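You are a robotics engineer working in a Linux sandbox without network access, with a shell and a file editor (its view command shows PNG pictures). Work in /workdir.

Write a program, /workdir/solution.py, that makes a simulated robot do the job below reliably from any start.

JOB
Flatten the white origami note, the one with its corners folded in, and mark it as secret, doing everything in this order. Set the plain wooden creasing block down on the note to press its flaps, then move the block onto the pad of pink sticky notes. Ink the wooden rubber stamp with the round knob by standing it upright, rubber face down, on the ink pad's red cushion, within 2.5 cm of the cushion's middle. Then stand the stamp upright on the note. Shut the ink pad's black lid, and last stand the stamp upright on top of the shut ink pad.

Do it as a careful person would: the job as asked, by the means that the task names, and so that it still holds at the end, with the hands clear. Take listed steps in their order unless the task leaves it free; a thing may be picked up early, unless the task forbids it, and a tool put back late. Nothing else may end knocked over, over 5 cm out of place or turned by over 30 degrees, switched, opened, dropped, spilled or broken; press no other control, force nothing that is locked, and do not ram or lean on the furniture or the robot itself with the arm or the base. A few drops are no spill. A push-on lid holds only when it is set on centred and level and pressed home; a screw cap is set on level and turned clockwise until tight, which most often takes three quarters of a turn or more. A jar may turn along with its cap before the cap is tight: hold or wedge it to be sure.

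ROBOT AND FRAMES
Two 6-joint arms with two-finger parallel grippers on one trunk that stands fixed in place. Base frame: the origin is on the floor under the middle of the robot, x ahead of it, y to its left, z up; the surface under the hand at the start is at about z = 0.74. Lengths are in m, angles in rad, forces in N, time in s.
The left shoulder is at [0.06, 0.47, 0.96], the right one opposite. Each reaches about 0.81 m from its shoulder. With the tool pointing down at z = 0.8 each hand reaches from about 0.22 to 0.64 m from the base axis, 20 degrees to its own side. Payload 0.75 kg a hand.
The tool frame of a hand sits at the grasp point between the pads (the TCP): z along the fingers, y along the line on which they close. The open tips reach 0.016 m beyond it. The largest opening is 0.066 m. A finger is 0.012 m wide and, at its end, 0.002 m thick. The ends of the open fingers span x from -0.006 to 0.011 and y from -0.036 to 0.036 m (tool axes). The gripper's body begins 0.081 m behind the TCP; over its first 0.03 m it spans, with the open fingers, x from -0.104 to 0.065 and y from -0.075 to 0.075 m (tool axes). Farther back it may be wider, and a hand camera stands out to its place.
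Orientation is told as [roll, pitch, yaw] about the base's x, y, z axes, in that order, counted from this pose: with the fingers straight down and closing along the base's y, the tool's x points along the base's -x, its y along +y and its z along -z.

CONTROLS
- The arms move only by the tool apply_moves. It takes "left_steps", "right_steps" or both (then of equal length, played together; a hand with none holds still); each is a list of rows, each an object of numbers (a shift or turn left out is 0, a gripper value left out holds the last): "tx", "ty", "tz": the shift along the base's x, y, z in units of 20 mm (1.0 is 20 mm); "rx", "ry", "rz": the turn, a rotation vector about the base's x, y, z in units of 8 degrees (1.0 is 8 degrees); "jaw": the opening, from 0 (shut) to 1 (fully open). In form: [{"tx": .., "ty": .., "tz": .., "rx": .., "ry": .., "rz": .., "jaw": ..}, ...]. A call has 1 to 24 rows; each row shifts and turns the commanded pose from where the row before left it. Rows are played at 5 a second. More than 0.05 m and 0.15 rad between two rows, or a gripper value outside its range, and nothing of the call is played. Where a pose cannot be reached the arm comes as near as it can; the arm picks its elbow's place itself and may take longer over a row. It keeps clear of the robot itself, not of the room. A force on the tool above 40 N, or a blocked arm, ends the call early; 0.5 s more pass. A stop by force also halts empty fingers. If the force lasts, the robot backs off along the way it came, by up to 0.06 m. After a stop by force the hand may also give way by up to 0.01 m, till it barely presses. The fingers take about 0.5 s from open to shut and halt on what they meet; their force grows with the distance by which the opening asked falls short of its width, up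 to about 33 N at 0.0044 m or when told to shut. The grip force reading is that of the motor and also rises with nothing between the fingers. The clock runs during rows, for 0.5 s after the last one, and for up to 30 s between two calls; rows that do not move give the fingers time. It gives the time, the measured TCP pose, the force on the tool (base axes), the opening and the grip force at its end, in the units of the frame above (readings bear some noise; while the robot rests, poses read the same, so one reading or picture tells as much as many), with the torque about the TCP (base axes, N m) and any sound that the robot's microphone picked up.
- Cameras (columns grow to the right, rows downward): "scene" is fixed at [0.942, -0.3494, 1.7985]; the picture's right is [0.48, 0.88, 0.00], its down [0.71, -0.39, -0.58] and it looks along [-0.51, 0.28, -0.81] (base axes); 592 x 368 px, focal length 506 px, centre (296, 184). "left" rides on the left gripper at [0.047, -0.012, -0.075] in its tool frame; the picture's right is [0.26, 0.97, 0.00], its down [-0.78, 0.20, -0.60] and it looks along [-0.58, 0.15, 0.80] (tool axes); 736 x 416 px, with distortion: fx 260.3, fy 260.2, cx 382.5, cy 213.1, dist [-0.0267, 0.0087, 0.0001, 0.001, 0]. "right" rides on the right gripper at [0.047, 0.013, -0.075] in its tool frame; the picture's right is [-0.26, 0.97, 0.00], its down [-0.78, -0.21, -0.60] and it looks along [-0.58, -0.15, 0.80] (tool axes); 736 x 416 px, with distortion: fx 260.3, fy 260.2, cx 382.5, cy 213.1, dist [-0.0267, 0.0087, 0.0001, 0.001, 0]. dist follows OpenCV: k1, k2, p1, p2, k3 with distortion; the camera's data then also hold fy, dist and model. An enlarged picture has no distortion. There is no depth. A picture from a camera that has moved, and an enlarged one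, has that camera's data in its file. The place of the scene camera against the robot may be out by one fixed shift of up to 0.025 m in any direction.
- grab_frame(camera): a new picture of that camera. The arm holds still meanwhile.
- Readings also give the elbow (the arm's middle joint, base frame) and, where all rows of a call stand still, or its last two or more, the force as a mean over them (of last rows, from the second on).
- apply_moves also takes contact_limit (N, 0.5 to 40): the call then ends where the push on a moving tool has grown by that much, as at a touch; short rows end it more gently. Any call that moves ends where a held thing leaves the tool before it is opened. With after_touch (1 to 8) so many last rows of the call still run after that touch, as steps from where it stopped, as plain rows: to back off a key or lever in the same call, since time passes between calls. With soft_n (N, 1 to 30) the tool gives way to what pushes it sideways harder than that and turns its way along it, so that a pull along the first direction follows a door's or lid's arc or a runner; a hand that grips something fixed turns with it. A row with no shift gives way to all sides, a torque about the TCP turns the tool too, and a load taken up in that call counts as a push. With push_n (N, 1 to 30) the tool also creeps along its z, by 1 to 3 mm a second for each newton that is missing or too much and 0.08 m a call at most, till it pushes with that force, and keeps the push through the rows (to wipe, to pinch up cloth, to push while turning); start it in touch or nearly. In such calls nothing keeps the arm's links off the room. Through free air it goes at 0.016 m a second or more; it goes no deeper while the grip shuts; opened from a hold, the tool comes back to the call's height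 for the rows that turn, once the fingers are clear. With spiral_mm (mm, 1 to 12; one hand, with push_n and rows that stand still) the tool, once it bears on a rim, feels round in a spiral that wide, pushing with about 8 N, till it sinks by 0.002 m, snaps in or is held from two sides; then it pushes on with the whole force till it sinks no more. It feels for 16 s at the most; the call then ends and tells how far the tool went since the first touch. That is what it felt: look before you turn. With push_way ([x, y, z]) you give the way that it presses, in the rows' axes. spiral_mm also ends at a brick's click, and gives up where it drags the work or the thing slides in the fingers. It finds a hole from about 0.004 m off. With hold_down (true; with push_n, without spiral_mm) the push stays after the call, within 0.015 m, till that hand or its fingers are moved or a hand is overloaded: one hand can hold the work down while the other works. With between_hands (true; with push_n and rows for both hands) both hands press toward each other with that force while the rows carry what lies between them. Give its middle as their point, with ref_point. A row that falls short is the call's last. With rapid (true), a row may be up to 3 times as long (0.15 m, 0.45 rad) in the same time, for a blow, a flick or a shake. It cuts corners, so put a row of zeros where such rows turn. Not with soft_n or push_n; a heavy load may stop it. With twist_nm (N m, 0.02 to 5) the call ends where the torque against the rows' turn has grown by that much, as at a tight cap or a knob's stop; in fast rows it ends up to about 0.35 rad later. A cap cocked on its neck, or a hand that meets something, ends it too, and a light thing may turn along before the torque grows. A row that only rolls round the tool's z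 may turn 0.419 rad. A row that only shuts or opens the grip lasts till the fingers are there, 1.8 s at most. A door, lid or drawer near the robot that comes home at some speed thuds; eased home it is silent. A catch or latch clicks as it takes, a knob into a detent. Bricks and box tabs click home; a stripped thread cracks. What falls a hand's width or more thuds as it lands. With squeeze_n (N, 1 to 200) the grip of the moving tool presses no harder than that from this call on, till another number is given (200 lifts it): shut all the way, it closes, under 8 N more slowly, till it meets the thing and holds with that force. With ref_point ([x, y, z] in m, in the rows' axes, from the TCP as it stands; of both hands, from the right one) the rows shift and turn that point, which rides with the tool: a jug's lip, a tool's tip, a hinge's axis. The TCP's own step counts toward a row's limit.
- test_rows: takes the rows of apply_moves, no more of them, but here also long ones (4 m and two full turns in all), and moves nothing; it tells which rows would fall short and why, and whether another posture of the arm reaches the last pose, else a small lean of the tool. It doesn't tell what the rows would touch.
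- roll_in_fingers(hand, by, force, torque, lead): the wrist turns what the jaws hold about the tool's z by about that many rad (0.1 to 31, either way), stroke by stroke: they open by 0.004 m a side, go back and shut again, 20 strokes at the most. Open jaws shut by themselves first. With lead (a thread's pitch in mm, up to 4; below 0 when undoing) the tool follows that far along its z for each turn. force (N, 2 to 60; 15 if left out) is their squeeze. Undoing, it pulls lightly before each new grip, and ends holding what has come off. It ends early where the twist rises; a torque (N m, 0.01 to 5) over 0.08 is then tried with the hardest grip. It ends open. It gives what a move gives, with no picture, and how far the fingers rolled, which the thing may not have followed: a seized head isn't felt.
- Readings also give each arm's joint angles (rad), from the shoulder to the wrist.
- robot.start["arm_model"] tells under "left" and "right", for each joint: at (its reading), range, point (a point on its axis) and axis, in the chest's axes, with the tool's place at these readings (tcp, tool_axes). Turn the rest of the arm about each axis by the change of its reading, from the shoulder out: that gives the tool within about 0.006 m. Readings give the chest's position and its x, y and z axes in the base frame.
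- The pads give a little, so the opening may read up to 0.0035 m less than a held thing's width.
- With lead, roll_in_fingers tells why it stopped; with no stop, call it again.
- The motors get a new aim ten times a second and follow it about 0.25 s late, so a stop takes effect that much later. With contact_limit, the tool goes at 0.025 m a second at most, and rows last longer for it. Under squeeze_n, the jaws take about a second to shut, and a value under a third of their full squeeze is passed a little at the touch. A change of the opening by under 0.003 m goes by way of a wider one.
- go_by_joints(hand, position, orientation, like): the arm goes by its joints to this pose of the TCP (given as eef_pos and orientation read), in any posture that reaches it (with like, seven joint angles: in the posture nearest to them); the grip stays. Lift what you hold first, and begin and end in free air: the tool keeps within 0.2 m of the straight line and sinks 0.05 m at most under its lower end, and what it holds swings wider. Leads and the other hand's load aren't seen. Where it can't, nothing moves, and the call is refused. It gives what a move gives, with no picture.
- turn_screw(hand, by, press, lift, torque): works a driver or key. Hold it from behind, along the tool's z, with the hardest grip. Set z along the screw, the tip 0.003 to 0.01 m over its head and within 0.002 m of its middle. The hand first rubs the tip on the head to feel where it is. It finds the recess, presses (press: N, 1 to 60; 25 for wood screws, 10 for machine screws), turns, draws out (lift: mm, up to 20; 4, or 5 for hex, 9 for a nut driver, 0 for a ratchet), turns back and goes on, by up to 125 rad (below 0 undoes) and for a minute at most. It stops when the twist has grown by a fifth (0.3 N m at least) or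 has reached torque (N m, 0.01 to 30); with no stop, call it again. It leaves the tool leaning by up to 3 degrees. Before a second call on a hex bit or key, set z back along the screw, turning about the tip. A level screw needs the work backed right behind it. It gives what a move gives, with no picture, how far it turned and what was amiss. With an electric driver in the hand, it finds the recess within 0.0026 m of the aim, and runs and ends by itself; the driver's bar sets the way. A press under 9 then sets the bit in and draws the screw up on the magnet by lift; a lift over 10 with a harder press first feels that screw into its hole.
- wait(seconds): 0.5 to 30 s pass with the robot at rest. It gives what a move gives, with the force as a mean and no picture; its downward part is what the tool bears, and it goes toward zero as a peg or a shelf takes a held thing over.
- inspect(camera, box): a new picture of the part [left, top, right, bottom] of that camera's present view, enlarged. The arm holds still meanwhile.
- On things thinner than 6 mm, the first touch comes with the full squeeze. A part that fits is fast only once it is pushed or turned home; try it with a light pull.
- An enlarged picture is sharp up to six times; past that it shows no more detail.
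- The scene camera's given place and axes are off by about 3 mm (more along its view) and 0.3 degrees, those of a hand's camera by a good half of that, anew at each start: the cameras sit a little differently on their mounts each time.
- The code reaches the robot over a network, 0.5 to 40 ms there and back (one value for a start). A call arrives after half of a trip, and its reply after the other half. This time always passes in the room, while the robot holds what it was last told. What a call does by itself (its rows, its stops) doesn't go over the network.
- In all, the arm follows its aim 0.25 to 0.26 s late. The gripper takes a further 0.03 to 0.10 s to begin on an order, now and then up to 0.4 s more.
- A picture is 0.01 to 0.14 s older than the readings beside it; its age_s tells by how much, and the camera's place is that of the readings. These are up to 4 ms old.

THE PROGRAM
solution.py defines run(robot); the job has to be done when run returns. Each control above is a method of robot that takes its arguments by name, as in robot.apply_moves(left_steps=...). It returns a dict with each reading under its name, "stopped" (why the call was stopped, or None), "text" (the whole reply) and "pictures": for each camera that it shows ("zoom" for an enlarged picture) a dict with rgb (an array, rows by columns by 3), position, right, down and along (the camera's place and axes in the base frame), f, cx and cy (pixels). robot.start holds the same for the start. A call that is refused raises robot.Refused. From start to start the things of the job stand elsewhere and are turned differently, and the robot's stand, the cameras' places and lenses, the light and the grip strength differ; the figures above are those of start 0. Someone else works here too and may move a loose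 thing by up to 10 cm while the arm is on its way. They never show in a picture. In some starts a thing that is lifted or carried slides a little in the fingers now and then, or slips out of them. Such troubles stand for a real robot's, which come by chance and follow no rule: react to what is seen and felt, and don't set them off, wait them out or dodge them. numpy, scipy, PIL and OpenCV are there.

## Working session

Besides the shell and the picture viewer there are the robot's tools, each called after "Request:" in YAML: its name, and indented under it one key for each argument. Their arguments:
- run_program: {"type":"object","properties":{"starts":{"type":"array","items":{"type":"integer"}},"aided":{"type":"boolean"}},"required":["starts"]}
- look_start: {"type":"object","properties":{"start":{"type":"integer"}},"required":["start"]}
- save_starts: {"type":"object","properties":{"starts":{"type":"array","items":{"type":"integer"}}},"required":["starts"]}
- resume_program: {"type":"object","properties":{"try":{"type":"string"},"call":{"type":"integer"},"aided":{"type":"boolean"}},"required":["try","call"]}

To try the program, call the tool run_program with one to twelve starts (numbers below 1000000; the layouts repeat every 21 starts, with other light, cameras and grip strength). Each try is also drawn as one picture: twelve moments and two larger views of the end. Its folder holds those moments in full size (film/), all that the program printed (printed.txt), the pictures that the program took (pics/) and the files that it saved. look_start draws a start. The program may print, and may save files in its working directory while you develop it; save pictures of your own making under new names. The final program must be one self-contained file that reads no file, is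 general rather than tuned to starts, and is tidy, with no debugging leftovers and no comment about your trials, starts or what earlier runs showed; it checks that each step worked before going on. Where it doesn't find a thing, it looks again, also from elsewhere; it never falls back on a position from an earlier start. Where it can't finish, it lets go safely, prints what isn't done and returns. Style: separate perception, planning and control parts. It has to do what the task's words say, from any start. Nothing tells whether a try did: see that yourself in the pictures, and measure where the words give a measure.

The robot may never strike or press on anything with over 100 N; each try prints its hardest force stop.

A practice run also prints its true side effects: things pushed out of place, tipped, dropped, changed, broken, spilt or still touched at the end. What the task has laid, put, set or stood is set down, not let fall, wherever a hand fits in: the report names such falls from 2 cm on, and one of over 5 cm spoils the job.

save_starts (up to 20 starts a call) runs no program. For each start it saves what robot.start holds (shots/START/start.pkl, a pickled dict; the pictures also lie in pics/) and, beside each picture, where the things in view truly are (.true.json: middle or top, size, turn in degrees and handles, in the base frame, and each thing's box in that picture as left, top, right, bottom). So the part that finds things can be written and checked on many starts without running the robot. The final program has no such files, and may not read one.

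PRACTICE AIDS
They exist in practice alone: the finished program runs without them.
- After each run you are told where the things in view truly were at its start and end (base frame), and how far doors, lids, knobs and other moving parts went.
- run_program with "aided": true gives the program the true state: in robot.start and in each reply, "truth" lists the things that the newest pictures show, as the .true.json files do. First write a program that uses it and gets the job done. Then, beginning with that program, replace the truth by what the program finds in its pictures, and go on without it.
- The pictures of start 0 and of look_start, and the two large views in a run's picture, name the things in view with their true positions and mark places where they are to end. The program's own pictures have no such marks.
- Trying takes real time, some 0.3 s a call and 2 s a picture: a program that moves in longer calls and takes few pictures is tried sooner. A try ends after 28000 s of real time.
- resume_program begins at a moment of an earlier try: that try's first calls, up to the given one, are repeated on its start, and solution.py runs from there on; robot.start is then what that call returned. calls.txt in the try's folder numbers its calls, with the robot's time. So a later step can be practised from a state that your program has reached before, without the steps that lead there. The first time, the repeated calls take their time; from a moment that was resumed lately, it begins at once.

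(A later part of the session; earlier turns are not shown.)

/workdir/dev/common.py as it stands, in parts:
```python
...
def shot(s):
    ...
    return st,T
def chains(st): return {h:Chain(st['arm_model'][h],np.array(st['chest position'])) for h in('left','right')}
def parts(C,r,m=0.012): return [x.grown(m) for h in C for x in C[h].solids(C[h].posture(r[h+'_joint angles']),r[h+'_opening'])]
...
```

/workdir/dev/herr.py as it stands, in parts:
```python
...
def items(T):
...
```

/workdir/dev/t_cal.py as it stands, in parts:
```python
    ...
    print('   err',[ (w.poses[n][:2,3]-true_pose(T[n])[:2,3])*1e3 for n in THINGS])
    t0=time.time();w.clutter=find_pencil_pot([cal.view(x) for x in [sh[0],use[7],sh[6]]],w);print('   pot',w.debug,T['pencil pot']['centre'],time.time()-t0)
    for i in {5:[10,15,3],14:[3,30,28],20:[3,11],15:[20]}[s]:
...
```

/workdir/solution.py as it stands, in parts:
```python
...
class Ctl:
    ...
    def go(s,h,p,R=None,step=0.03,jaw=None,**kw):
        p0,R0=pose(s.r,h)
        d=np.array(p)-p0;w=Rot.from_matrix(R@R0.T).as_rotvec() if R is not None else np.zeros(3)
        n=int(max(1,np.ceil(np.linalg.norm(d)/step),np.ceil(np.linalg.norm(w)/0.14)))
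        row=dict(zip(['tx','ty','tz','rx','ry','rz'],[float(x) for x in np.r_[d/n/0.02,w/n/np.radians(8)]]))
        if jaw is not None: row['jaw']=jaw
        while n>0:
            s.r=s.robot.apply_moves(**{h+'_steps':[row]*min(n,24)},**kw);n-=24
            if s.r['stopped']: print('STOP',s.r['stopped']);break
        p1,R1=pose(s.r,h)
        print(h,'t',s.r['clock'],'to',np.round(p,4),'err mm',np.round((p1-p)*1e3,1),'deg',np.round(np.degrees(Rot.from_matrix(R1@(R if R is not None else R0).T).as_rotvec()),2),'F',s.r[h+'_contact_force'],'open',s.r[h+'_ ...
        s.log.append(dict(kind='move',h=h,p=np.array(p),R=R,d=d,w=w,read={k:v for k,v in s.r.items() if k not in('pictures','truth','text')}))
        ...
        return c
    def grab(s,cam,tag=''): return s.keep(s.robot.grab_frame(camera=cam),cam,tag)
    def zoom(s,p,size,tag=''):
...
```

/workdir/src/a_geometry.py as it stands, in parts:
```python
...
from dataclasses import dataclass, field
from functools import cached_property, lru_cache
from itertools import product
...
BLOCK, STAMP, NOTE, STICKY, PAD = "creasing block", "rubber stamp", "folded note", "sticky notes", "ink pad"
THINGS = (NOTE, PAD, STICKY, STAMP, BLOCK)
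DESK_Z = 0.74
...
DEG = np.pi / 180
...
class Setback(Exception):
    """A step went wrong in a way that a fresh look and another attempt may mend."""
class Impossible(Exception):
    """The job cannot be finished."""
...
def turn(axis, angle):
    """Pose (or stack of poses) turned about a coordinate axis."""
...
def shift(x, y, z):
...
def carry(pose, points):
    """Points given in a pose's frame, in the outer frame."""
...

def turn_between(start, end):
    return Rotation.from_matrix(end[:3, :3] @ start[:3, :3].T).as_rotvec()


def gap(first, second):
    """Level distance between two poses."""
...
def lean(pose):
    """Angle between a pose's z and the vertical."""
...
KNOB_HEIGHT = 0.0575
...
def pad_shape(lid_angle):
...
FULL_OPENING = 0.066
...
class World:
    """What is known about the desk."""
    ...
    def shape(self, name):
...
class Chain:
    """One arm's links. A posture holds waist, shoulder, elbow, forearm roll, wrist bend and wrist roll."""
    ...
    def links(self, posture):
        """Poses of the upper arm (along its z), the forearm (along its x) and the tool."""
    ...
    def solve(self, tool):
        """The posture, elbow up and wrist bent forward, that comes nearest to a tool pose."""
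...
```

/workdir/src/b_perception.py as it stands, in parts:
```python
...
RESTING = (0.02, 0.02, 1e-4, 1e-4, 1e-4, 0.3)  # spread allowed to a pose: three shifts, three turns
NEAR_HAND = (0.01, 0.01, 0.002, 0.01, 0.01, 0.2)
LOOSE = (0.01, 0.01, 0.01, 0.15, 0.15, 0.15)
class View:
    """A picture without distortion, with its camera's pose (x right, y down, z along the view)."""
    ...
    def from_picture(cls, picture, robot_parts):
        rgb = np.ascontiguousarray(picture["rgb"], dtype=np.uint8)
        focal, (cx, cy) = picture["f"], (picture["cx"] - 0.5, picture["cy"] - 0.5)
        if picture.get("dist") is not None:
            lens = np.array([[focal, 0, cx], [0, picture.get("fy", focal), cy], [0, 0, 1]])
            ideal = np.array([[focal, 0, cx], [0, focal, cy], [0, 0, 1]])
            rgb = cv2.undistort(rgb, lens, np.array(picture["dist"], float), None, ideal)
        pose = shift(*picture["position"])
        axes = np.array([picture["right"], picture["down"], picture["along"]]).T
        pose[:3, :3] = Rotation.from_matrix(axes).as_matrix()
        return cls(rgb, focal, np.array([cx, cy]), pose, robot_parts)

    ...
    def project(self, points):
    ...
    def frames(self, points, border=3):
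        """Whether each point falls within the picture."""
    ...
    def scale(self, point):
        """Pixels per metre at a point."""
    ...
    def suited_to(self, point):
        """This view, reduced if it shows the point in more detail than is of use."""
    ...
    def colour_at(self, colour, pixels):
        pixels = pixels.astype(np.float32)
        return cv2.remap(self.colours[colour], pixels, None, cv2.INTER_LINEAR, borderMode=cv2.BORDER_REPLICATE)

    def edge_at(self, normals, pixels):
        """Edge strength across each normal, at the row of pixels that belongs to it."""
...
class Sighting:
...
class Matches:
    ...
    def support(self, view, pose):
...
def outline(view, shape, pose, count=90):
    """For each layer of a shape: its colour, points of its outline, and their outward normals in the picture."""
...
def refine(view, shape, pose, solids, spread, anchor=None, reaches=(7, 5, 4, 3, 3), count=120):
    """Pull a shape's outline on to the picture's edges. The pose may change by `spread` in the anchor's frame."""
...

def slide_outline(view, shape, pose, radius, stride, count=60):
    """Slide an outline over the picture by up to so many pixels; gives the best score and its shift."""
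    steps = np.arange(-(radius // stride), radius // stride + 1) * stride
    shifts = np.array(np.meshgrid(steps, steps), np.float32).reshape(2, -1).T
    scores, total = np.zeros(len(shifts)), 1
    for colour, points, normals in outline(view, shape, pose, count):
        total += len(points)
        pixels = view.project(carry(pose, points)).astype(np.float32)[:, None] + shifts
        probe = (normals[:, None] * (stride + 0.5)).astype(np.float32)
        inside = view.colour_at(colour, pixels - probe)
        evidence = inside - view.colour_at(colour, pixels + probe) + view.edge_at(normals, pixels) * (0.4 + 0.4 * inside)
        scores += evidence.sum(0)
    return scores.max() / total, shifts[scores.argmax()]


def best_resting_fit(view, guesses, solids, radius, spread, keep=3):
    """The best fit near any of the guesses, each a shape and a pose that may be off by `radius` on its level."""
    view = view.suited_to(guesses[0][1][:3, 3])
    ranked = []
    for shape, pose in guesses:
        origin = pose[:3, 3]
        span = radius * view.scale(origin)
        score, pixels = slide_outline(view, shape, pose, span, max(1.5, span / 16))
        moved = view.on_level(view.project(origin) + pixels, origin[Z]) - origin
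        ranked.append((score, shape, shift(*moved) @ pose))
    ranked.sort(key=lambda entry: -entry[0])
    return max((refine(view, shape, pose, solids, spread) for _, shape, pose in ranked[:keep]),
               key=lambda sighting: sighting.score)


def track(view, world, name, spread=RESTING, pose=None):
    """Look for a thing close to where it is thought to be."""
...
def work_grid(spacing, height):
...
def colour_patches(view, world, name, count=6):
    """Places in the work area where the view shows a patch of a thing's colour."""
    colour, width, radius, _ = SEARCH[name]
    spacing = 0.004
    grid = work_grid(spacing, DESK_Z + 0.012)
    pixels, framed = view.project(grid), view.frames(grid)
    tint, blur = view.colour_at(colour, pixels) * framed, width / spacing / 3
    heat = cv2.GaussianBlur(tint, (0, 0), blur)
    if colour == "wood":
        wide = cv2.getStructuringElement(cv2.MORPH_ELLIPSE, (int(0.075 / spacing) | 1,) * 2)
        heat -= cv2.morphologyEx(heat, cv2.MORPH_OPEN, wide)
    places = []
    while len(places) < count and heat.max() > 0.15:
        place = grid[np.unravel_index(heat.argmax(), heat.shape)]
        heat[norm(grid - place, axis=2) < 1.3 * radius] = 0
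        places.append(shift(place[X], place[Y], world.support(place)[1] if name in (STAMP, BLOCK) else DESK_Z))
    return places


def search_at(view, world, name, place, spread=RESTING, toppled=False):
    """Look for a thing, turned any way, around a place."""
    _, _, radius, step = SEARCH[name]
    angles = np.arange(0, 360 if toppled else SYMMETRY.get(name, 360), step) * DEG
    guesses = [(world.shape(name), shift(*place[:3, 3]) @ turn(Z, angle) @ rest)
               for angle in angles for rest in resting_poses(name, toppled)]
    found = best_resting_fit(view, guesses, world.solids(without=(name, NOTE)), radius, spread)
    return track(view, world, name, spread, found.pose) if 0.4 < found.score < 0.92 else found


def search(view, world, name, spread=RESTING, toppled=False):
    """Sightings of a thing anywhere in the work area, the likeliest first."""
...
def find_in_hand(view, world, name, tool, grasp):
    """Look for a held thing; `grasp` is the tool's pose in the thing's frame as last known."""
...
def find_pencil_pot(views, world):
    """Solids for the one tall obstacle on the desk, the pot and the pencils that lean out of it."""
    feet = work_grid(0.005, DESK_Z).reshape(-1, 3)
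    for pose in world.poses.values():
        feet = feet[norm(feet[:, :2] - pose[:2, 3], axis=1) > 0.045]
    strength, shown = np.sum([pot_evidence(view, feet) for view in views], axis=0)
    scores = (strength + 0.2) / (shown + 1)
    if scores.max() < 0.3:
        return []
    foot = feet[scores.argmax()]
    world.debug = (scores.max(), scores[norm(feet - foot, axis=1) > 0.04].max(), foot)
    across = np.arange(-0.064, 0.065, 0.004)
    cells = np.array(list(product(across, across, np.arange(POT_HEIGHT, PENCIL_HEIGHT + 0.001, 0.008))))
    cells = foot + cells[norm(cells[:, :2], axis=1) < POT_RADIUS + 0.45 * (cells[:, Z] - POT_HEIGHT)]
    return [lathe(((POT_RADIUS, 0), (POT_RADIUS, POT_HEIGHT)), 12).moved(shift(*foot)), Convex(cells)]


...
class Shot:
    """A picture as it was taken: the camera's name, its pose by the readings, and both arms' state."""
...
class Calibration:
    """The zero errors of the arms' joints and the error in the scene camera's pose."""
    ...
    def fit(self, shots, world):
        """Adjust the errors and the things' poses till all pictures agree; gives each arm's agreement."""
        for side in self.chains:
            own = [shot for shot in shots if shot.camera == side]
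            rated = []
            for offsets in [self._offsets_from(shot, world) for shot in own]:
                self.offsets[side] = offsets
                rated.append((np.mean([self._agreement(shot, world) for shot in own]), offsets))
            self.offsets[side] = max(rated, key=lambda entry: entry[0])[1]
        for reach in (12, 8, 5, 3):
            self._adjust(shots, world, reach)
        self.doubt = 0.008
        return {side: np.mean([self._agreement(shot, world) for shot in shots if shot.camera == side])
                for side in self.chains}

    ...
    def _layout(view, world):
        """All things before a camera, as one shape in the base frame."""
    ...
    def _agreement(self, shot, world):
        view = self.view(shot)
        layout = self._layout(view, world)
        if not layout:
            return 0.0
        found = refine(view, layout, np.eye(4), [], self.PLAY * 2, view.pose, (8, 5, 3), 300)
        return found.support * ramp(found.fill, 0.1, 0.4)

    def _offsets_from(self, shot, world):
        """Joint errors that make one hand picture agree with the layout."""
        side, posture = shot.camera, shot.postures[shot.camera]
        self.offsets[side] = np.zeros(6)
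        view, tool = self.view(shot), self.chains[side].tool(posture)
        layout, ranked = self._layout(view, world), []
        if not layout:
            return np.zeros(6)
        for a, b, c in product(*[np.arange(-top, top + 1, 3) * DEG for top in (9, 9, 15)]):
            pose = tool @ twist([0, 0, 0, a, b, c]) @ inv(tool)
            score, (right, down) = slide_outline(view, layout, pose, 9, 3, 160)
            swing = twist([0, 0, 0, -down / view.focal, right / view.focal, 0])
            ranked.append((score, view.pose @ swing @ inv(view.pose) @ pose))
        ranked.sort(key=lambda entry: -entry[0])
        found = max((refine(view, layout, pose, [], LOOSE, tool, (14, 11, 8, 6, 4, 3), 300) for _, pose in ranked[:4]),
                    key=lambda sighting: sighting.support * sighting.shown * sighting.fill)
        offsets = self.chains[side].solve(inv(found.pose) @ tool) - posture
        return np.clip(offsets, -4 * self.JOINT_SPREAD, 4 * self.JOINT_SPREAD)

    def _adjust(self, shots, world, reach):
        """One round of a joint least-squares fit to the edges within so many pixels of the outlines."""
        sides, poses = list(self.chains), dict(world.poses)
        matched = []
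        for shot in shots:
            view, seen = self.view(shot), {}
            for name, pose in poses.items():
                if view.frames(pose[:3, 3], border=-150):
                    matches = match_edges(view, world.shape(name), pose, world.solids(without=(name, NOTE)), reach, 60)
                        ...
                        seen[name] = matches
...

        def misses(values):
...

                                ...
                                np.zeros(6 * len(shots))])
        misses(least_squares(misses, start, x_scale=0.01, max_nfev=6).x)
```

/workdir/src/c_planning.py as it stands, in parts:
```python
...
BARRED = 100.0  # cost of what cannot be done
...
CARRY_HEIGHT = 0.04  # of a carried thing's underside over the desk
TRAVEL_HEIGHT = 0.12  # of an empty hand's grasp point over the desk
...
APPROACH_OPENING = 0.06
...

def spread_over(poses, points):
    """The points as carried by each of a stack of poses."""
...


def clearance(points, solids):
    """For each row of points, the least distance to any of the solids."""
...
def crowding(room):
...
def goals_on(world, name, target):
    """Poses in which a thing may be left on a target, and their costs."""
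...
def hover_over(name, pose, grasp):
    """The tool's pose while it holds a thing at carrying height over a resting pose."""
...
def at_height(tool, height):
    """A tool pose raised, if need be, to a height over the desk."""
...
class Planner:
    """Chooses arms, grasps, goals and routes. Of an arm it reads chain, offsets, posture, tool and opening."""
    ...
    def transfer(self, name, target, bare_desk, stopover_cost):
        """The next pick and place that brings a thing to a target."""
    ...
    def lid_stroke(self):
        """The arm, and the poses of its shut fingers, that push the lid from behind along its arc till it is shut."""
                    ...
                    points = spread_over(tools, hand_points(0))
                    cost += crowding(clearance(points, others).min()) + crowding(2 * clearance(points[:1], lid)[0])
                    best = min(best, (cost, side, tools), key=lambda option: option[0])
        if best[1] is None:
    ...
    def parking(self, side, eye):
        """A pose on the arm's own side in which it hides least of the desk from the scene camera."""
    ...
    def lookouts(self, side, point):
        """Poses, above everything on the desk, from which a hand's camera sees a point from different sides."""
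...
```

```bash
cd /workdir && cat > src/d_control.py <<'E'


# ======================================================================================
# Control
# ======================================================================================

ROW_UNITS = np.repeat([0.02, 8 * DEG], 3)
LONGEST_SHIFT, LONGEST_TURN, MOST_ROWS = 0.045, 0.14, 24
BRISK, STEADY, GENTLE = 0.035, 0.02, 0.008  # metres a row


class Arm:
    """Moves one arm to true poses, making up for the sag and the friction of its soft joints."""
    # Each joint trails its command: by a sag, and by its friction in the way it last turned. Both grow with load.
    SAG, SAG_PER_LOAD = np.array([[1, 10, 4, 4.6, -13, 0.5], [0, -50, 12, -200, -94, 0]]) / 1000
    FRICTION, FRICTION_PER_LOAD = 0.9 * np.array([[4, 15.6, 2.5, 1.1, 3.7, 1.1], [0, 5.7, 20, 0, 7.4, 0]]) / 1000

    def __init__(self, rig, side):
        self.rig, self.side, self.chain = rig, side, rig.calibration.chains[side]
        self.slack = np.zeros(6)  # where each joint's command stands within its friction band, from -1 to 1

    @property
    def offsets(self):
        return self.rig.calibration.offsets[self.side]

    @property
    def reading(self):
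        return self.chain.posture(self.rig.readings[f"{self.side}_joint angles"])

    @property
    def posture(self):
        return self.reading + self.offsets

    @property
    def tool(self):
        return self.chain.tool(self.posture)

    @property
    def opening(self):
        return max(self.rig.readings[f"{self.side}_opening"], 0.0)

    def follow(self, postures, pace):
        """Move through postures, starting and ending softly."""
        path = np.vstack([self.reading, postures - self.offsets])
        tools = self.chain.tool(path)
        efforts = [max(norm(b[:3, 3] - a[:3, 3]) / pace, max(norm(turn_between(a, b)), abs(swing).max()) / (4 * pace))
                   for a, b, swing in zip(tools, tools[1:], np.diff(path, axis=0))]
        progress = np.append(0, np.cumsum(efforts))
        count = int(np.ceil(progress[-1])) + 1
        speeds = np.minimum(np.minimum(np.arange(count), np.arange(count)[::-1]) + 1, 2)
        marks = np.append(0, np.cumsum(speeds)) / speeds.sum() * progress[-1]
        path = np.column_stack([np.interp(marks, progress, joint) for joint in path.T])
        slacks = [self.slack]
        for swing in np.diff(path, axis=0):
            slacks.append(np.clip(slacks[-1] + swing / 0.001, -1, 1))
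        self.slack = slacks[-1]
        commands = self._commands(path, np.array(slacks))
        self._play([row for a, b in zip(commands, commands[1:]) for row in self._rows(a, b)])

    def reach(self, tool, pace=GENTLE, tolerance=0.002):
        """Go straight to a pose nearby and correct what is left over."""
        for _ in range(4):
            if norm(tool[:3, 3] - self.tool[:3, 3]) < tolerance and norm(turn_between(self.tool, tool)) < 1.5 * DEG:
                break
            self.follow(self.chain.solve(tool), pace)

    def lower_till_borne(self, tool, step=0.004):
        """Come down on a pose in small steps, till the hand no longer follows."""
        self.reach(shift(0, 0, 1.5 * step) @ tool)
        for _ in range(8):
            height = self.tool[Z, 3]
            self.follow(self.chain.solve(shift(0, 0, height - step - tool[Z, 3]) @ tool), GENTLE / 2)
            if height - self.tool[Z, 3] < 0.35 * step:
                return
        raise Setback(f"nothing bears the {self.side} hand")

    def set_opening(self, opening, rows=5):
        self._play([{"jaw": float(np.clip(width / FULL_OPENING, 0, 1))}
                    for width in np.linspace(self.opening, opening, rows + 1)[1:]] + [{"tz": 0.0}])

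    def _commands(self, readings, slacks):
        """The tool poses to command so that the joints come to these readings."""
        upper, fore, tool = self.chain.links(readings)
        wrist, elbow = self.chain.wrist(tool), fore[:, :3, 3] - self.chain.shoulder
        hand, pitch_axis = self.chain.hand * tool[:, :3, Z], upper[:, :3, Y]
        bend_axis = (fore @ turn(X, readings[:, 3]))[:, :3, Y]
        levers = ((pitch_axis, 0.3 * elbow + wrist + 0.4 * hand), (pitch_axis, wrist + 0.4 * hand - elbow),
                  (fore[:, :3, X], hand), (bend_axis, hand))
        loads = np.zeros_like(readings)
        loads[:, 1:5] = np.column_stack([np.cross(lever, axis)[:, Z] for axis, lever in levers])
        return self.chain.tool(readings + self.SAG + self.SAG_PER_LOAD * loads
                               + (self.FRICTION + self.FRICTION_PER_LOAD * abs(loads)) * slacks)

    @staticmethod
    def _rows(start, end):
        move = np.append(end[:3, 3] - start[:3, 3], turn_between(start, end))
        count = int(max(norm(move[:3]) / LONGEST_SHIFT, norm(move[3:]) / LONGEST_TURN)) + 1
        return [dict(zip(("tx", "ty", "tz", "rx", "ry", "rz"), map(float, move / count / ROW_UNITS)))] * count

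    def _play(self, rows):
        for start in range(0, len(rows), MOST_ROWS):
            reply = self.rig.call("apply_moves", **{f"{self.side}_steps": rows[start:start + MOST_ROWS]})
            if reply["stopped"]:
                raise Setback(f"the {self.side} arm was stopped: {reply['stopped']}")


class Rig:
    """The robot: its latest readings, its arms and its cameras."""

    def __init__(self, robot):
        self.robot, self.readings = robot, dict(robot.start)
        chest = np.array(robot.start["chest position"])
        chains = {side: Chain(robot.start["arm_model"][side], chest) for side in ("left", "right")}
        self.calibration = Calibration(chains)
        self.arms = {side: Arm(self, side) for side in chains}

    def call(self, control, **arguments):
        try:
            reply = getattr(self.robot, control)(**arguments)
        except self.robot.Refused as refusal:
            raise Setback(f"{control} was refused: {refusal}") from refusal
        self.readings.update(reply)
        return reply

    def shoot(self, camera, part=None):
        """A new picture from a camera, or an enlarged one of a part of its view."""
        if part is None:
            picture = self.call("grab_frame", camera=camera)["pictures"][camera]
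        else:
            picture = self.call("inspect", camera=camera, box=[int(edge) for edge in part])["pictures"]["zoom"]
        view = View.from_picture(picture, [])
        return Shot(camera, view, view.pose, {side: arm.reading for side, arm in self.arms.items()},
                    {side: arm.opening for side, arm in self.arms.items()})
E
python3 - <<'E'
import re
p='/workdir/src/b_perception.py';s=open(p).read()
old=s[s.index('def slide_outline'):s.index('def best_resting_fit')]
new='''def outline_evidence(view, colour, pixels, normals, probe):
    """How well an outline fits, for each column of pixels at which its points may lie."""
    across = (normals[:, None] * probe).astype(np.float32)
    inside, outside = view.colour_at(colour, pixels - across), view.colour_at(colour, pixels + across)
    return (inside - outside + view.edge_at(normals, pixels) * (0.4 + 0.4 * inside)).sum(0)


def slide_outline(view, shape, pose, radius, stride, count=60):
    """Slide an outline over the picture by up to so many pixels; gives the best score and its shift."""
    steps = np.arange(-(radius // stride), radius // stride + 1) * stride
    shifts = np.array(np.meshgrid(steps, steps), np.float32).reshape(2, -1).T
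    scores, total = np.zeros(len(shifts)), 1
    for colour, points, normals in outline(view, shape, pose, count):
        pixels = view.project(carry(pose, points)).astype(np.float32)[:, None] + shifts
        scores += outline_evidence(view, colour, pixels, normals, stride + 0.5)
        total += len(points)
    return scores.max() / total, shifts[scores.argmax()]


'''
s=s.replace(old,new)
old=s[s.index('        layout, ranked = self._layout(view, world), []'):s.index('        offsets = self.chains[side].solve(inv(found.pose)')]
new='''        layout = self._layout(view, world)
        if not layout:
            return np.zeros(6)
        wrist = tool @ shift(0, 0, -self.chains[side].hand)
        swing, roll = np.arange(-12, 12.1, 1) * DEG, np.arange(-16, 16.1, 1) * DEG
        poses = (wrist @ turn(Z, roll[:, None, None]) @ turn(X, swing[:, None]) @ turn(Y, swing) @ inv(wrist))
        poses = poses.reshape(-1, 4, 4)
        scores = np.zeros(len(poses))
        for colour, points, normals in outline(view, layout, np.eye(4), 160):
            scores += outline_evidence(view, colour, view.project(spread_over(poses, points)).swapaxes(0, 1), normals, 4)
        guesses = []
        for _ in range(4):
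            guesses.append(poses[scores.argmax()])
            scores[abs(poses - guesses[-1])[:, :3, :3].max((1, 2)) < 3.5 * DEG] = -np.inf
        found = max((refine(view, layout, pose, [], LOOSE, tool, (14, 11, 8, 6, 4, 3), 300) for pose in guesses),
                    key=lambda sighting: sighting.support * sighting.shown * sighting.fill)
'''
s=s.replace(old,new)
s=s.replace("    world.debug = (scores.max(), scores[norm(feet - foot, axis=1) > 0.04].max(), foot)\n","")
s=s.replace("max_nfev=6","max_nfev=3")
s=s.replace("pixels = pixels.astype(np.float32)\n        return cv2.remap(self.colours","pixels = np.ascontiguousarray(pixels, np.float32)\n        return cv2.remap(self.colours")
s+='''

ZOOM_FIELD = {NOTE: 0.32, PAD: 0.2, STICKY: 0.14, STAMP: 0.14, BLOCK: 0.14}
CONVINCING = 0.92


class Eyes:
    """Keeps the world in step with what the cameras show."""

    def __init__(self, rig, world):
        self.shoot, self.calibration, self.world = rig.shoot, rig.calibration, world

    def view(self, camera):
        return self.calibration.view(self.shoot(camera))

    def zoom(self, shot, name, pose):
        """An enlarged picture of a thing's place in a shot."""
        view, middle = self.calibration.view(shot), carry(pose, [0, 0, 0.025])
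        height = np.clip(view.scale(middle) * ZOOM_FIELD[name], view.size[Y] / 6, view.size[Y])
        half = view.size * height / view.size[Y] / 2
        centre = np.clip(view.project(middle), half, view.size - half)
        return self.shoot(shot.camera, np.append(centre - half, centre + half))

    def confirm(self, view, name, spread=RESTING):
        """Whether the view shows a thing about where it should be; if so, its pose is brought up to date."""
        if name not in self.world.poses:
            return False
        sighting = track(view, self.world, name, spread)
        if sighting.sure:
            self.world.poses[name] = sighting.pose
        return sighting.sure

    def seek(self, shot, name):
        """Search a shot for a thing and check the likely places enlarged. Gives the enlargement that shows it."""
        view, best, proof = self.calibration.view(shot), Sighting(None, 0, 0, 0), None
        lies = (False, True) if name in (BLOCK, STAMP) else (False,)
        for candidate in search(view, self.world, name)[:4]:
            if best.score < CONVINCING and candidate.score > 0.25:
                closer = self.zoom(shot, name, candidate.pose)
                for toppled in lies:
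                    found = search_at(self.calibration.view(closer), self.world, name, candidate.pose, toppled=toppled)
                    if found.score - 0.05 * toppled > best.score:
                        best, proof = found, closer
                    if best.score > 1:
                        break
        if not best.sure:
            return None
        self.world.poses[name] = best.pose
        return proof

    def locate(self, name, side=None):
        """Find a thing, first by a hand's camera if one is near. False if no camera shows it from where it stands."""
        near = self.shoot(side) if side else None
        if near and self.confirm(self.calibration.view(near), name, NEAR_HAND):
            return True
        scene = self.shoot("scene")
        known = self.world.poses.get(name)
        found = (known is not None and self.confirm(self.calibration.view(self.zoom(scene, name, known)), name)
                 or self.seek(scene, name) or near and self.seek(near, name))
        if found and near:
            self.confirm(self.calibration.view(near), name, NEAR_HAND)
        return bool(found)

    def review(self, without=()):
        """Find again whatever the scene camera no longer shows at its place."""
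        view = self.view("scene")
        for name, pose in list(self.world.poses.items()):
            if name not in without:
                seen = refine(view, self.world.shape(name), pose, self.world.solids(without=(name, NOTE)), RESTING)
                if seen.shown > 0.4 and (not seen.sure or gap(seen.pose, pose) > 0.008):
                    self.locate(name)

    def in_hand(self, side, name, tool, grasp):
        """The tool's pose in the frame of the thing that it holds."""
        sighting = find_in_hand(self.view(side), self.world, name, tool, grasp)
        return inv(sighting.pose) @ tool if sighting.sure else grasp

    def read_lid(self, side):
        """Bring the lid's angle, and with it the pad's pose, up to date."""
        pose, solids = self.world.poses[PAD], self.world.solids(without=(PAD, NOTE))
        views = [self.view(side), self.calibration.view(self.zoom(self.shoot("scene"), PAD, pose))]
        fits = [(refine(view.suited_to(pose[:3, 3]), pad_shape(angle * DEG), pose, solids, RESTING), angle * DEG)
                for view in views for angle in range(0, 181, 10)]
        sighting, angle = max(fits, key=lambda fit: fit[0].score)
        if sighting.sure:
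            self.world.poses[PAD], self.world.lid_angle = sighting.pose, angle
        return sighting.sure

    def bare_desk(self, spots):
        """For each spot, the share of its surroundings that the scene camera shows as bare desk."""
        view = self.view("scene")
        around = spots[:, None] + [(x, y, 0) for x, y in product(np.linspace(-0.05, 0.05, 7), repeat=2)]
        return (view.colour_at("desk", view.project(around)) * view.frames(around)).mean(1)
'''
s=s.replace('''    guesses = [(world.shape(name), shift(*place[:3, 3]) @ turn(Z, angle) @ rest)
''','''    level = world.support(place[:3, 3])[1] if name in (STAMP, BLOCK) else DESK_Z
    guesses = [(world.shape(name), shift(*place[:2, 3], level) @ turn(Z, angle) @ rest)
''')
s=s.replace("places.append(shift(place[X], place[Y], world.support(place)[1] if name in (STAMP, BLOCK) else DESK_Z))","places.append(shift(*place))")
open(p,'w').write(s)
p='/workdir/src/c_planning.py';s=open(p).read()
blk=s[s.index('def spread_over'):s.index('def clearance')]
s=s.replace(blk,'')
s=s.replace("""                    cost += crowding(clearance(points, others).min()) + crowding(2 * clearance(points[:1], lid)[0])
""","""                    cost += (crowding(clearance(points, others).min()) + crowding(2 * clearance(points[:1], lid)[0])
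                             + BARRED * (points[..., Z].min() < DESK_Z + 0.005))
""")
open(p,'w').write(s)
p='/workdir/src/a_geometry.py';s=open(p).read()
s=s.replace('def turn_between',blk+'def turn_between')
s=s.replace("from functools import cached_property, lru_cache","from functools import cached_property, lru_cache, partial")
open(p,'w').write(s)
E
cat > src/e_job.py <<'E'


# ======================================================================================
# The job
# ======================================================================================

ATTEMPTS = 8
HELD_OPENING = {STAMP: (0.022, 0.034), BLOCK: (0.017, 0.042)}
PLACING_TOLERANCE = {NOTE: 0.045, STICKY: 0.022, PAD: 0.019}


@dataclass
class Load:
    """A thing in a hand, with the tool's pose in its frame and the pose that it was taken from."""
    arm: Arm
    name: str
    grasp: np.ndarray
    origin: np.ndarray


def differ(first, second, distance, angle):
    return norm(first[:3, 3] - second[:3, 3]) > distance or norm(turn_between(first, second)) > angle


class Job:
    def __init__(self, robot):
        self.world, self.rig = World(), Rig(robot)
        self.arms = self.rig.arms
        self.eyes, self.planner = Eyes(self.rig, self.world), Planner(self.world, self.arms)
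        eye = np.array(robot.start["pictures"]["scene"]["position"])
        self.parking = {side: self.planner.parking(side, eye) for side in self.arms}
        self.load = None

    def steps(self):
        return [("find the things on the desk", self.survey),
                ("set the block on the note", partial(self.put, BLOCK, NOTE)),
                ("move the block on to the sticky notes", partial(self.put, BLOCK, STICKY)),
                ("ink the stamp", partial(self.put, STAMP, PAD)),
                ("stand the stamp on the note", partial(self.put, STAMP, NOTE, inked=True)),
                ("shut the ink pad", self.shut_lid),
                ("stand the stamp on the shut ink pad", partial(self.put, STAMP, PAD, inked=True)),
                ("check that all has stayed in place", self.check_result)]

    def persist(self, step):
        """Carry out a step, starting it afresh after each setback."""
        for _ in range(ATTEMPTS):
            try:
                self.free_hands()
                return step()
            except Setback as setback:
                print(f"Trying again, as {setback}.")
        raise Impossible("too many attempts went wrong")

    # Steps

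    def survey(self):
        """Find the things, and from them the errors of the arms' joints and of the scene camera."""
        self.park()
        scene = self.rig.shoot("scene")
        proofs = [proof for name in THINGS if (proof := self.eyes.seek(scene, name))]
        if len(proofs) < 2:
            raise Setback("the scene camera shows too few of the things")
        middle = np.mean([pose[:3, 3] for pose in self.world.poses.values()], axis=0)
        shots = []
        for side, arm in self.arms.items():
            for tool in self.planner.lookouts(side, middle):
                self.travel(arm, tool)
                shots.append(self.rig.shoot(side))
        agreement = self.rig.calibration.fit([scene] + proofs + shots, self.world)
        if min(agreement.values()) < 0.55:
            raise Setback("the cameras do not agree on where the things are")
        self.world.clutter = find_pencil_pot([self.rig.calibration.view(shot) for shot in [scene] + shots], self.world)
        for name in THINGS:
            if name not in self.world.poses:
                self.find(name)

    def put(self, name, target, inked=False):
        """Set a thing down on a target and let go. An inked stamp is left on the desk on its way only if it must be."""
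        for _ in range(4):
            self.eyes.review()
            for thing in (name, target):
                if thing not in self.world.poses:
                    self.find(thing)
            plan = self.planner.transfer(name, target, self.eyes.bare_desk, stopover_cost=40 if inked else 4)
            arm = self.arms[plan.side]
            self.pick(arm, name, plan.grasp)
            self.set_down(self.bring(target, plan.stopover))
            self.rig.call("wait", seconds=1)
            self.find(name, arm)
            if plan.stopover is None:
                self.find(target, arm)
                if self.rests_on(name, target):
                    return
        raise Setback(f"the {name} does not rest on the {target}")

    def shut_lid(self):
        self.eyes.review()
        side, stroke = self.planner.lid_stroke()
        arm, expected = self.arms[side], self.world.poses[PAD]
        self.travel(arm, at_height(stroke[0], TRAVEL_HEIGHT))
        self.find(PAD, arm)
        if differ(self.world.poses[PAD], expected, 0.012, 8 * DEG):
            raise Setback(f"the {PAD} has moved")
        stroke = self.world.poses[PAD] @ inv(expected) @ stroke
        arm.set_opening(0.002, rows=2)
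        arm.reach(at_height(stroke[0], TRAVEL_HEIGHT), tolerance=0.004)
        arm.reach(stroke[0], STEADY, tolerance=0.004)
        arm.follow(arm.chain.solve(stroke[1:-1]), GENTLE)
        arm.lower_till_borne(stroke[-1])
        self.free_hands()
        if not self.eyes.read_lid(side) or self.world.lid_angle > 0:
            raise Setback("the lid is not seen to be shut")

    def check_result(self):
        self.park()
        for name, target in ((BLOCK, STICKY), (STAMP, PAD)):
            self.find(name)
            self.find(target)
            if not self.rests_on(name, target):
                self.put(name, target, inked=name == STAMP)

    def rests_on(self, name, target):
        pose = self.world.poses[name]
        return gap(pose, self.world.poses[target]) < PLACING_TOLERANCE[target] and (name == BLOCK or lean(pose) < 10 * DEG)

    # Looking

    def find(self, name, arm=None):
        """Locate a thing: from where the arms are, then with them out of the way, then with them over the desk."""
        if self.eyes.locate(name, arm and arm.side):
            return
        if self.load:
            raise Setback(f"the {name} is out of sight")
        self.park()
        if self.eyes.locate(name):
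            return
        last_place = self.world.poses[name][:3, 3] if name in self.world.poses else work_grid(0.1, DESK_Z).mean((0, 1))
        for side in self.arms:
            for tool in self.planner.lookouts(side, last_place):
                self.travel(self.arms[side], tool)
                if self.eyes.locate(name, side):
                    return
        raise Impossible(f"the {name} is nowhere to be seen")

    # Moving and handling

    def travel(self, arm, tool):
        self.park(but=arm)
        route = self.planner.route(arm.side, tool, self.load and self.load.name)
        arm.follow(route, STEADY if self.load else BRISK)

    def park(self, but=None):
        for side, arm in self.arms.items():
            if arm is not but and differ(arm.tool, self.parking[side], 0.05, 20 * DEG):
                arm.follow(self.planner.route(side, self.parking[side]), BRISK)

    def pick(self, arm, name, grasp):
        """Come down on a thing, looking at it on the way, grip it and lift it."""
        expected = self.world.poses[name]
        self.travel(arm, at_height(expected @ grasp, TRAVEL_HEIGHT))
        self.find(name, arm)
        for rise in (0.035, 0, 0):
            if differ(self.world.poses[name], expected, 0.015, 12 * DEG) or gap(arm.tool, expected @ grasp) > 0.04:
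                raise Setback(f"the {name} has moved")
            arm.reach(shift(0, 0, rise) @ self.world.poses[name] @ grasp, STEADY if rise else GENTLE)
            if rise:
                self.find(name, arm)
            else:
                self.eyes.confirm(self.eyes.view(arm.side), name, NEAR_HAND)
        origin = self.world.poses[name]
        arm.set_opening(0)
        self.load = Load(arm, name, grasp, origin)
        self.check_grip()
        lifted = hover_over(name, origin, grasp)
        arm.follow(arm.chain.solve(at_height(lifted, KNOB_HEIGHT + CARRY_HEIGHT) if name == STAMP else lifted), GENTLE)

    def check_grip(self):
        narrowest, widest = HELD_OPENING[self.load.name]
        if not narrowest < self.load.arm.opening < widest:
            raise Setback(f"the {self.load.name} is not held properly")

    def inspect_load(self):
        load = self.load
        self.check_grip()
        load.grasp = self.eyes.in_hand(load.arm.side, load.name, load.arm.tool, load.grasp)
        self.world.poses[load.name] = load.arm.tool @ inv(load.grasp)

    def bring(self, target, stopover):
        """Carry the load till it hangs over its goal, whatever has shifted meanwhile; gives that goal."""
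        load, side = self.load, self.load.arm.side
        self.inspect_load()
        for _ in range(5):
            if stopover is None:
                goals = goals_on(self.world, load.name, target)
            else:
                goals = stopover[None], np.zeros(1)
            goal = self.planner.goal(side, load.name, load.grasp, goals)
            if goal is None:
                raise Setback(f"the {target} is out of reach with this grip")
            aim, expected = hover_over(load.name, goal, load.grasp), self.world.poses[target]
            self.travel(load.arm, aim)
            self.inspect_load()
            if stopover is None:
                self.find(target, load.arm)
                goal = self.world.poses[target] @ inv(expected) @ goal
            if not differ(hover_over(load.name, goal, load.grasp), aim, 0.01, 8 * DEG):
                return goal
        raise Setback(f"the {load.name} does not come to rest over the {target}")

    def set_down(self, goal):
        load = self.load
        load.arm.reach(hover_over(load.name, goal, load.grasp), tolerance=0.005)
        load.arm.lower_till_borne(goal @ load.grasp)
        self.world.poses[load.name], self.load = goal, None
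        self.free_hands()

    def free_hands(self):
        """Put back what is still held, open the hands and raise them clear of the things."""
        load = self.load
        if load and load.arm.opening > 0.008:
            if gap(load.arm.tool, load.origin @ load.grasp) > 0.01:
                self.travel(load.arm, hover_over(load.name, load.origin, load.grasp))
            load.arm.lower_till_borne(load.origin @ load.grasp)
        if load:
            self.load = None
            del self.world.poses[load.name]
        for arm in self.arms.values():
            if 0.008 < arm.opening < APPROACH_OPENING - 0.004:
                arm.set_opening(APPROACH_OPENING)
            if arm.tool[Z, 3] < DESK_Z + TRAVEL_HEIGHT - 0.02:
                arm.follow(arm.chain.solve(np.linspace(arm.tool, at_height(arm.tool, TRAVEL_HEIGHT), 4)), STEADY)
            if abs(arm.opening - APPROACH_OPENING) > 0.004:
                arm.set_opening(APPROACH_OPENING, rows=2)


def run(robot):
    job = Job(robot)
    remaining = job.steps()
    try:
        while remaining:
            job.persist(remaining[0][1])
            remaining.pop(0)
    except Impossible as reason:
        print(f"Stopped, as {reason}. Not done: {'; '.join(title for title, _ in remaining)}.")
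    try:
        job.persist(job.park)
    except Impossible:
        print("Not done: move the hands clear.")
E
cat > dev/hook.py <<'E'


# ---- development trace ----
import pickle as _pk, time as _tm, traceback as _tb, copy as _cp
_L=[];_T={};_F=[];_st={'n':0,'pic':0,'clock':0}
def _say(*a): _F.append(f"{_st['clock']:6.1f} c{_st['n']} p{_st['pic']} "+' '.join(str(x) for x in a))
def _mm(v): return np.round(np.asarray(v)*1e3,1).tolist()
def _dg(v): return np.round(np.degrees(v),1).tolist()
def _tp(t):
    if 'own_corners' in t:
        oc=np.array(t['own_corners']);x=oc[2]-oc[3];yaw=np.arctan2(x[1],x[0]);m=(oc[2]+oc[3])/2
        if (np.array(t['centre'])-m)@turn(Z,yaw)[:3,1]<0: yaw+=np.pi
        return shift(m[0],m[1],0.74)@turn(Z,yaw)@shift(0,.001,0)
    return shift(t['centre'][0],t['centre'][1],t['foot_top_z'][0])@turn(Z,t['yaw']*DEG)
def _err(n,p):
    if n not in _T or p is None: return ''
    t=_tp(_T[n]);sym={STICKY:90,STAMP:180}.get(n,360)
    return f"err {_mm(p[:3,3]-t[:3,3])} yaw {(np.degrees(turn_between(t,p)[2])+sym/2)%sym-sym/2:.0f} lean {np.degrees(lean(p)):.0f}/{_T[n].get('tilt')}"
def _wrap(o,n,post=None,pre=None):
    f=o[n] if isinstance(o,dict) else getattr(o,n)
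    def g(*a,**k):
        c=pre(*a,**k) if pre else None
        t=_tm.process_time();r=f(*a,**k);_st['dt']=_tm.process_time()-t
        if post:
            try: post(r,c,*a,**k)
            except Exception: _say('HOOK',_tb.format_exc())
        return r
    if isinstance(o,dict): o[n]=g
    else: setattr(o,n,g)
def _call(r,c,s,control,**k):
    _st['n']+=1;_st['clock']=r.get('clock',_st['clock'])
    for t in r.get('truth',[]): _T[t['name']]=t
    if r.get('pictures'): _st['pic']+=1
    _L.append(dict(kind='call',control=control,args=k,reply={x:y for x,y in r.items() if x not in('truth','pictures')},slack={h:a.slack.copy() for h,a in s.arms.items()},ctx=_st.get('ctx')))
    snd=[(x,y) for x,y in r.items() if 'sound' in x or 'hear' in x]
    if snd or r.get('stopped'): _say('EVENT',snd,r.get('stopped'))
_wrap(Rig,'call',_call)
def _shoot(r,c,s,camera,part=None):
    r.view.tag=(_st['pic'],camera+('Z' if part is not None else ''))
    _L.append(dict(kind='shot',id=_st['pic'],camera=camera,rgb=r.view.rgb,focal=r.view.focal,centre=r.view.centre,read_pose=r.read_pose,postures=r.postures,openings=r.openings,truth=dict(_T)))
_wrap(Rig,'shoot',_shoot)
def _vs(v): return dict(id=v.tag[0],pose=v.pose,parts=[(x.corners,x.planes,x.radius) for x in v.robot_parts])
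def _ws(w): return dict(poses=dict(w.poses),lid=w.lid_angle,clutter=[x.corners for x in w.clutter])
def _sg(fn):
    def post(r,c,view,world,name,*a,**k):
        _st['depth']-=1
        if _st['depth'] or not hasattr(view,'tag'): return
        _L.append(dict(kind=fn,view=_vs(view),world=_ws(world),name=name,a=a,k=k,res=(r.pose,r.support,r.fill,r.shown)))
        if fn!='search_at' or view.tag[1][-1]=='Z': _say('  ',fn,view.tag,name[-5:],f'{r.score:.2f} (s{r.support:.2f} f{r.fill:.2f} v{r.shown:.2f})',_err(name,r.pose),'T' if k.get('toppled') else '',
            f"d {_mm((inv(a[0])@r.pose@a[1])[:3,3])} {_dg(turn_between(np.eye(4),inv(a[0])@r.pose@a[1]))}" if fn=='find_in_hand' else '','' if r.sure else 'UNSURE')
    def pre(*a,**k): _st['depth']=_st.get('depth',0)+1
    _wrap(globals(),fn,post,pre)
for _n in('track','search_at','find_in_hand'): _sg(_n)
def _fol(r,c,s,p,pace):
    t=s.chain.tool(np.atleast_2d(p)[-1]);_L.append(dict(kind='follow',side=s.side,target=np.atleast_2d(p)[-1]-s.offsets,start=c[1],end=s.reading))
    _say('    mv',s.side[0],'by',_mm(t[:3,3]-c[0][:3,3]),'miss',_mm(s.tool[:3,3]-t[:3,3]),_dg(norm(turn_between(t,s.tool))),'z',_mm(s.tool[2,3]-.74),'F',s.rig.readings[s.side+'_contact_force'],'op',_mm(s.opening))
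_wrap(Arm,'follow',_fol,lambda s,*a:(s.tool,s.reading))
_wrap(Arm,'set_opening',lambda r,c,s,o,**k:_say('    jaw',s.side[0],o,'->',_mm(s.opening),s.rig.readings[s.side+'_gripper_force'],'drift',_mm(s.tool[:3,3]-c[:3,3])),lambda s,*a,**k:s.tool)
_wrap(Arm,'lower_till_borne',lambda r,c,s,t,**k:(_st.update(ctx=None),_say('   borne at',_mm(s.tool[:3,3]-t[:3,3]))),lambda *a,**k:_st.update(ctx='lower'))
_wrap(Calibration,'fit',lambda r,c,s,shots,w:_say('CAL',r,{h:_dg(o) for h,o in s.offsets.items()},_mm(s.scene_error),f"{_st['dt']:.0f}s",[_err(n,p) for n,p in w.poses.items()]))
_wrap(globals(),'find_pencil_pot',lambda r,c,*a:_say('POT',r and _mm(r[0].middle[:2]-_T.get('pencil pot',{}).get('centre',[0,0])[:2])))
_wrap(Planner,'transfer',lambda r,c,s,n,t,*a,**k:_say('PLAN',n,'->',t,r.side,f'cost {r.cost:.1f} tilt {np.degrees(np.arccos(-r.grasp[2,2])):.0f} side {np.degrees(np.arcsin(r.grasp[2,1])):.0f}','' if r.stopover is None else f'STOPOVER {_mm(r.stopover[:2,3])}'))
_wrap(Eyes,'read_lid',lambda r,c,s,*a:_say('LID',r,_dg(s.world.lid_angle),_T.get('ink pad lid',{}).get('now')))
_print=print
def print(*a): _say('PRINT',*a);_print(*a)
_run=run
def run(robot):
    for t in robot.start.get('truth',[]): _T[t['name']]=t
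    try: _run(robot)
    except Exception: print(_tb.format_exc())
    _say('END',f'cpu {_tm.process_time():.0f}')
    open('trace.txt','w').write('\n'.join(_F)+'\n')
    _pk.dump(dict(log=[{k:v for k,v in e.items() if k!='rgb'} for e in _L],start={k:v for k,v in robot.start.items() if k!='pictures'}),open('log.pkl','wb'))
E
cat > build.sh <<'E'
#!/bin/sh
cd /workdir
if [ "$1" = final ]; then cat src/*.py > solution.py; else cat src/*.py dev/hook.py $1 > solution.py; fi
python3 -c "import ast;ast.parse(open('solution.py').read())" && wc -l solution.py
E
chmod +x build.sh && ./build.sh && python3 -c "import solution" && sed -i 's/w.debug,/w.clutter[0].middle,/' dev/t_cal.py && python3 dev/t_cal.py
```

```text
1673 solution.py
 note 0.85 k pad 0.93 notes 0.68 stamp 0.97 block 0.92 5 {'left': np.float64(0.78), 'right': np.float64(0.9)} {'left': array([ 0.32, -0.  ,  0.18, -0.65, -0.34,  0.82]), 'right': array([-0.22, -0.05,  0.04, -0.06,  0.7 , -0.93])} [10.21  1.55 -9.84  5.32 -0.73  1.02] 9.2s
   err [array([0.15, 0.5 ]), array([0.77, 1.75]), array([-0.83,  0.44]), array([1.48, 0.57]), array([0.29, 0.09])]
   pot [ 0.35 -0.44  0.79] [0.348, -0.445, 0.788] 0.8635811805725098
 note 0.86 k pad 0.78 notes 1.08 stamp 1.04 block 1.03 14 {'left': np.float64(0.85), 'right': np.float64(0.89)} {'left': array([-2.55,  0.13,  1.21,  3.91, -4.83,  7.26]), 'right': array([-0.3 ,  0.34, -0.46,  0.23,  2.12, -0.65])} [ 6.39 -6.75  0.42 -2.18  1.7   4.3 ] 9.7s
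   err [array([-3.97,  0.65]), array([-1.67, -0.14]), array([-1.86,  0.09]), array([-2.85, -0.25]), array([-3.81, -0.87])]
   pot [ 0.34 -0.37  0.79] [0.348, -0.374, 0.788] 0.7798113822937012
 note 0.89 k pad 0.86 notes 1.00 stamp 1.04 block 1.05 15 {'left': np.float64(0.81), 'right': np.float64(0.86)} {'left': array([ 0.94, -0.26,  0.24, -1.57,  0.66,  2.01]), 'right': array([ 1.45, -0.25,  0.65, -3.38, -1.16,  0.9 ])} [ 3.94 -6.71  4.8   0.25 -0.25 -4.05] 10.7s
   err [array([-0.44,  2.25]), array([0.18, 2.73]), array([0.02, 2.02]), array([-0.71,  2.15]), array([-0.23,  1.02])]
   pot [ 0.38 -0.33  0.79] [0.383, -0.339, 0.788] 1.0932867527008057
 note 0.87 k pad 0.91 notes 1.10 stamp 1.04 block 0.99 20 {'left': np.float64(0.87), 'right': np.float64(0.89)} {'left': array([ 0.14, -0.48,  0.81, -2.47, -2.67,  0.52]), 'right': array([-1.4 , -0.17, -0.2 ,  1.68,  1.64, -1.65])} [ -6.88   2.71 -14.02  -4.36  -1.56   7.21] 10.6s
   err [array([ 1.25, -2.05]), array([ 3.17, -3.77]), array([ 3.61, -3.57]), array([ 2.47, -2.95]), array([ 1.52, -3.42])]
   pot [ 0.42 -0.37  0.79] [0.419, -0.374, 0.788] 1.0792860984802246
```

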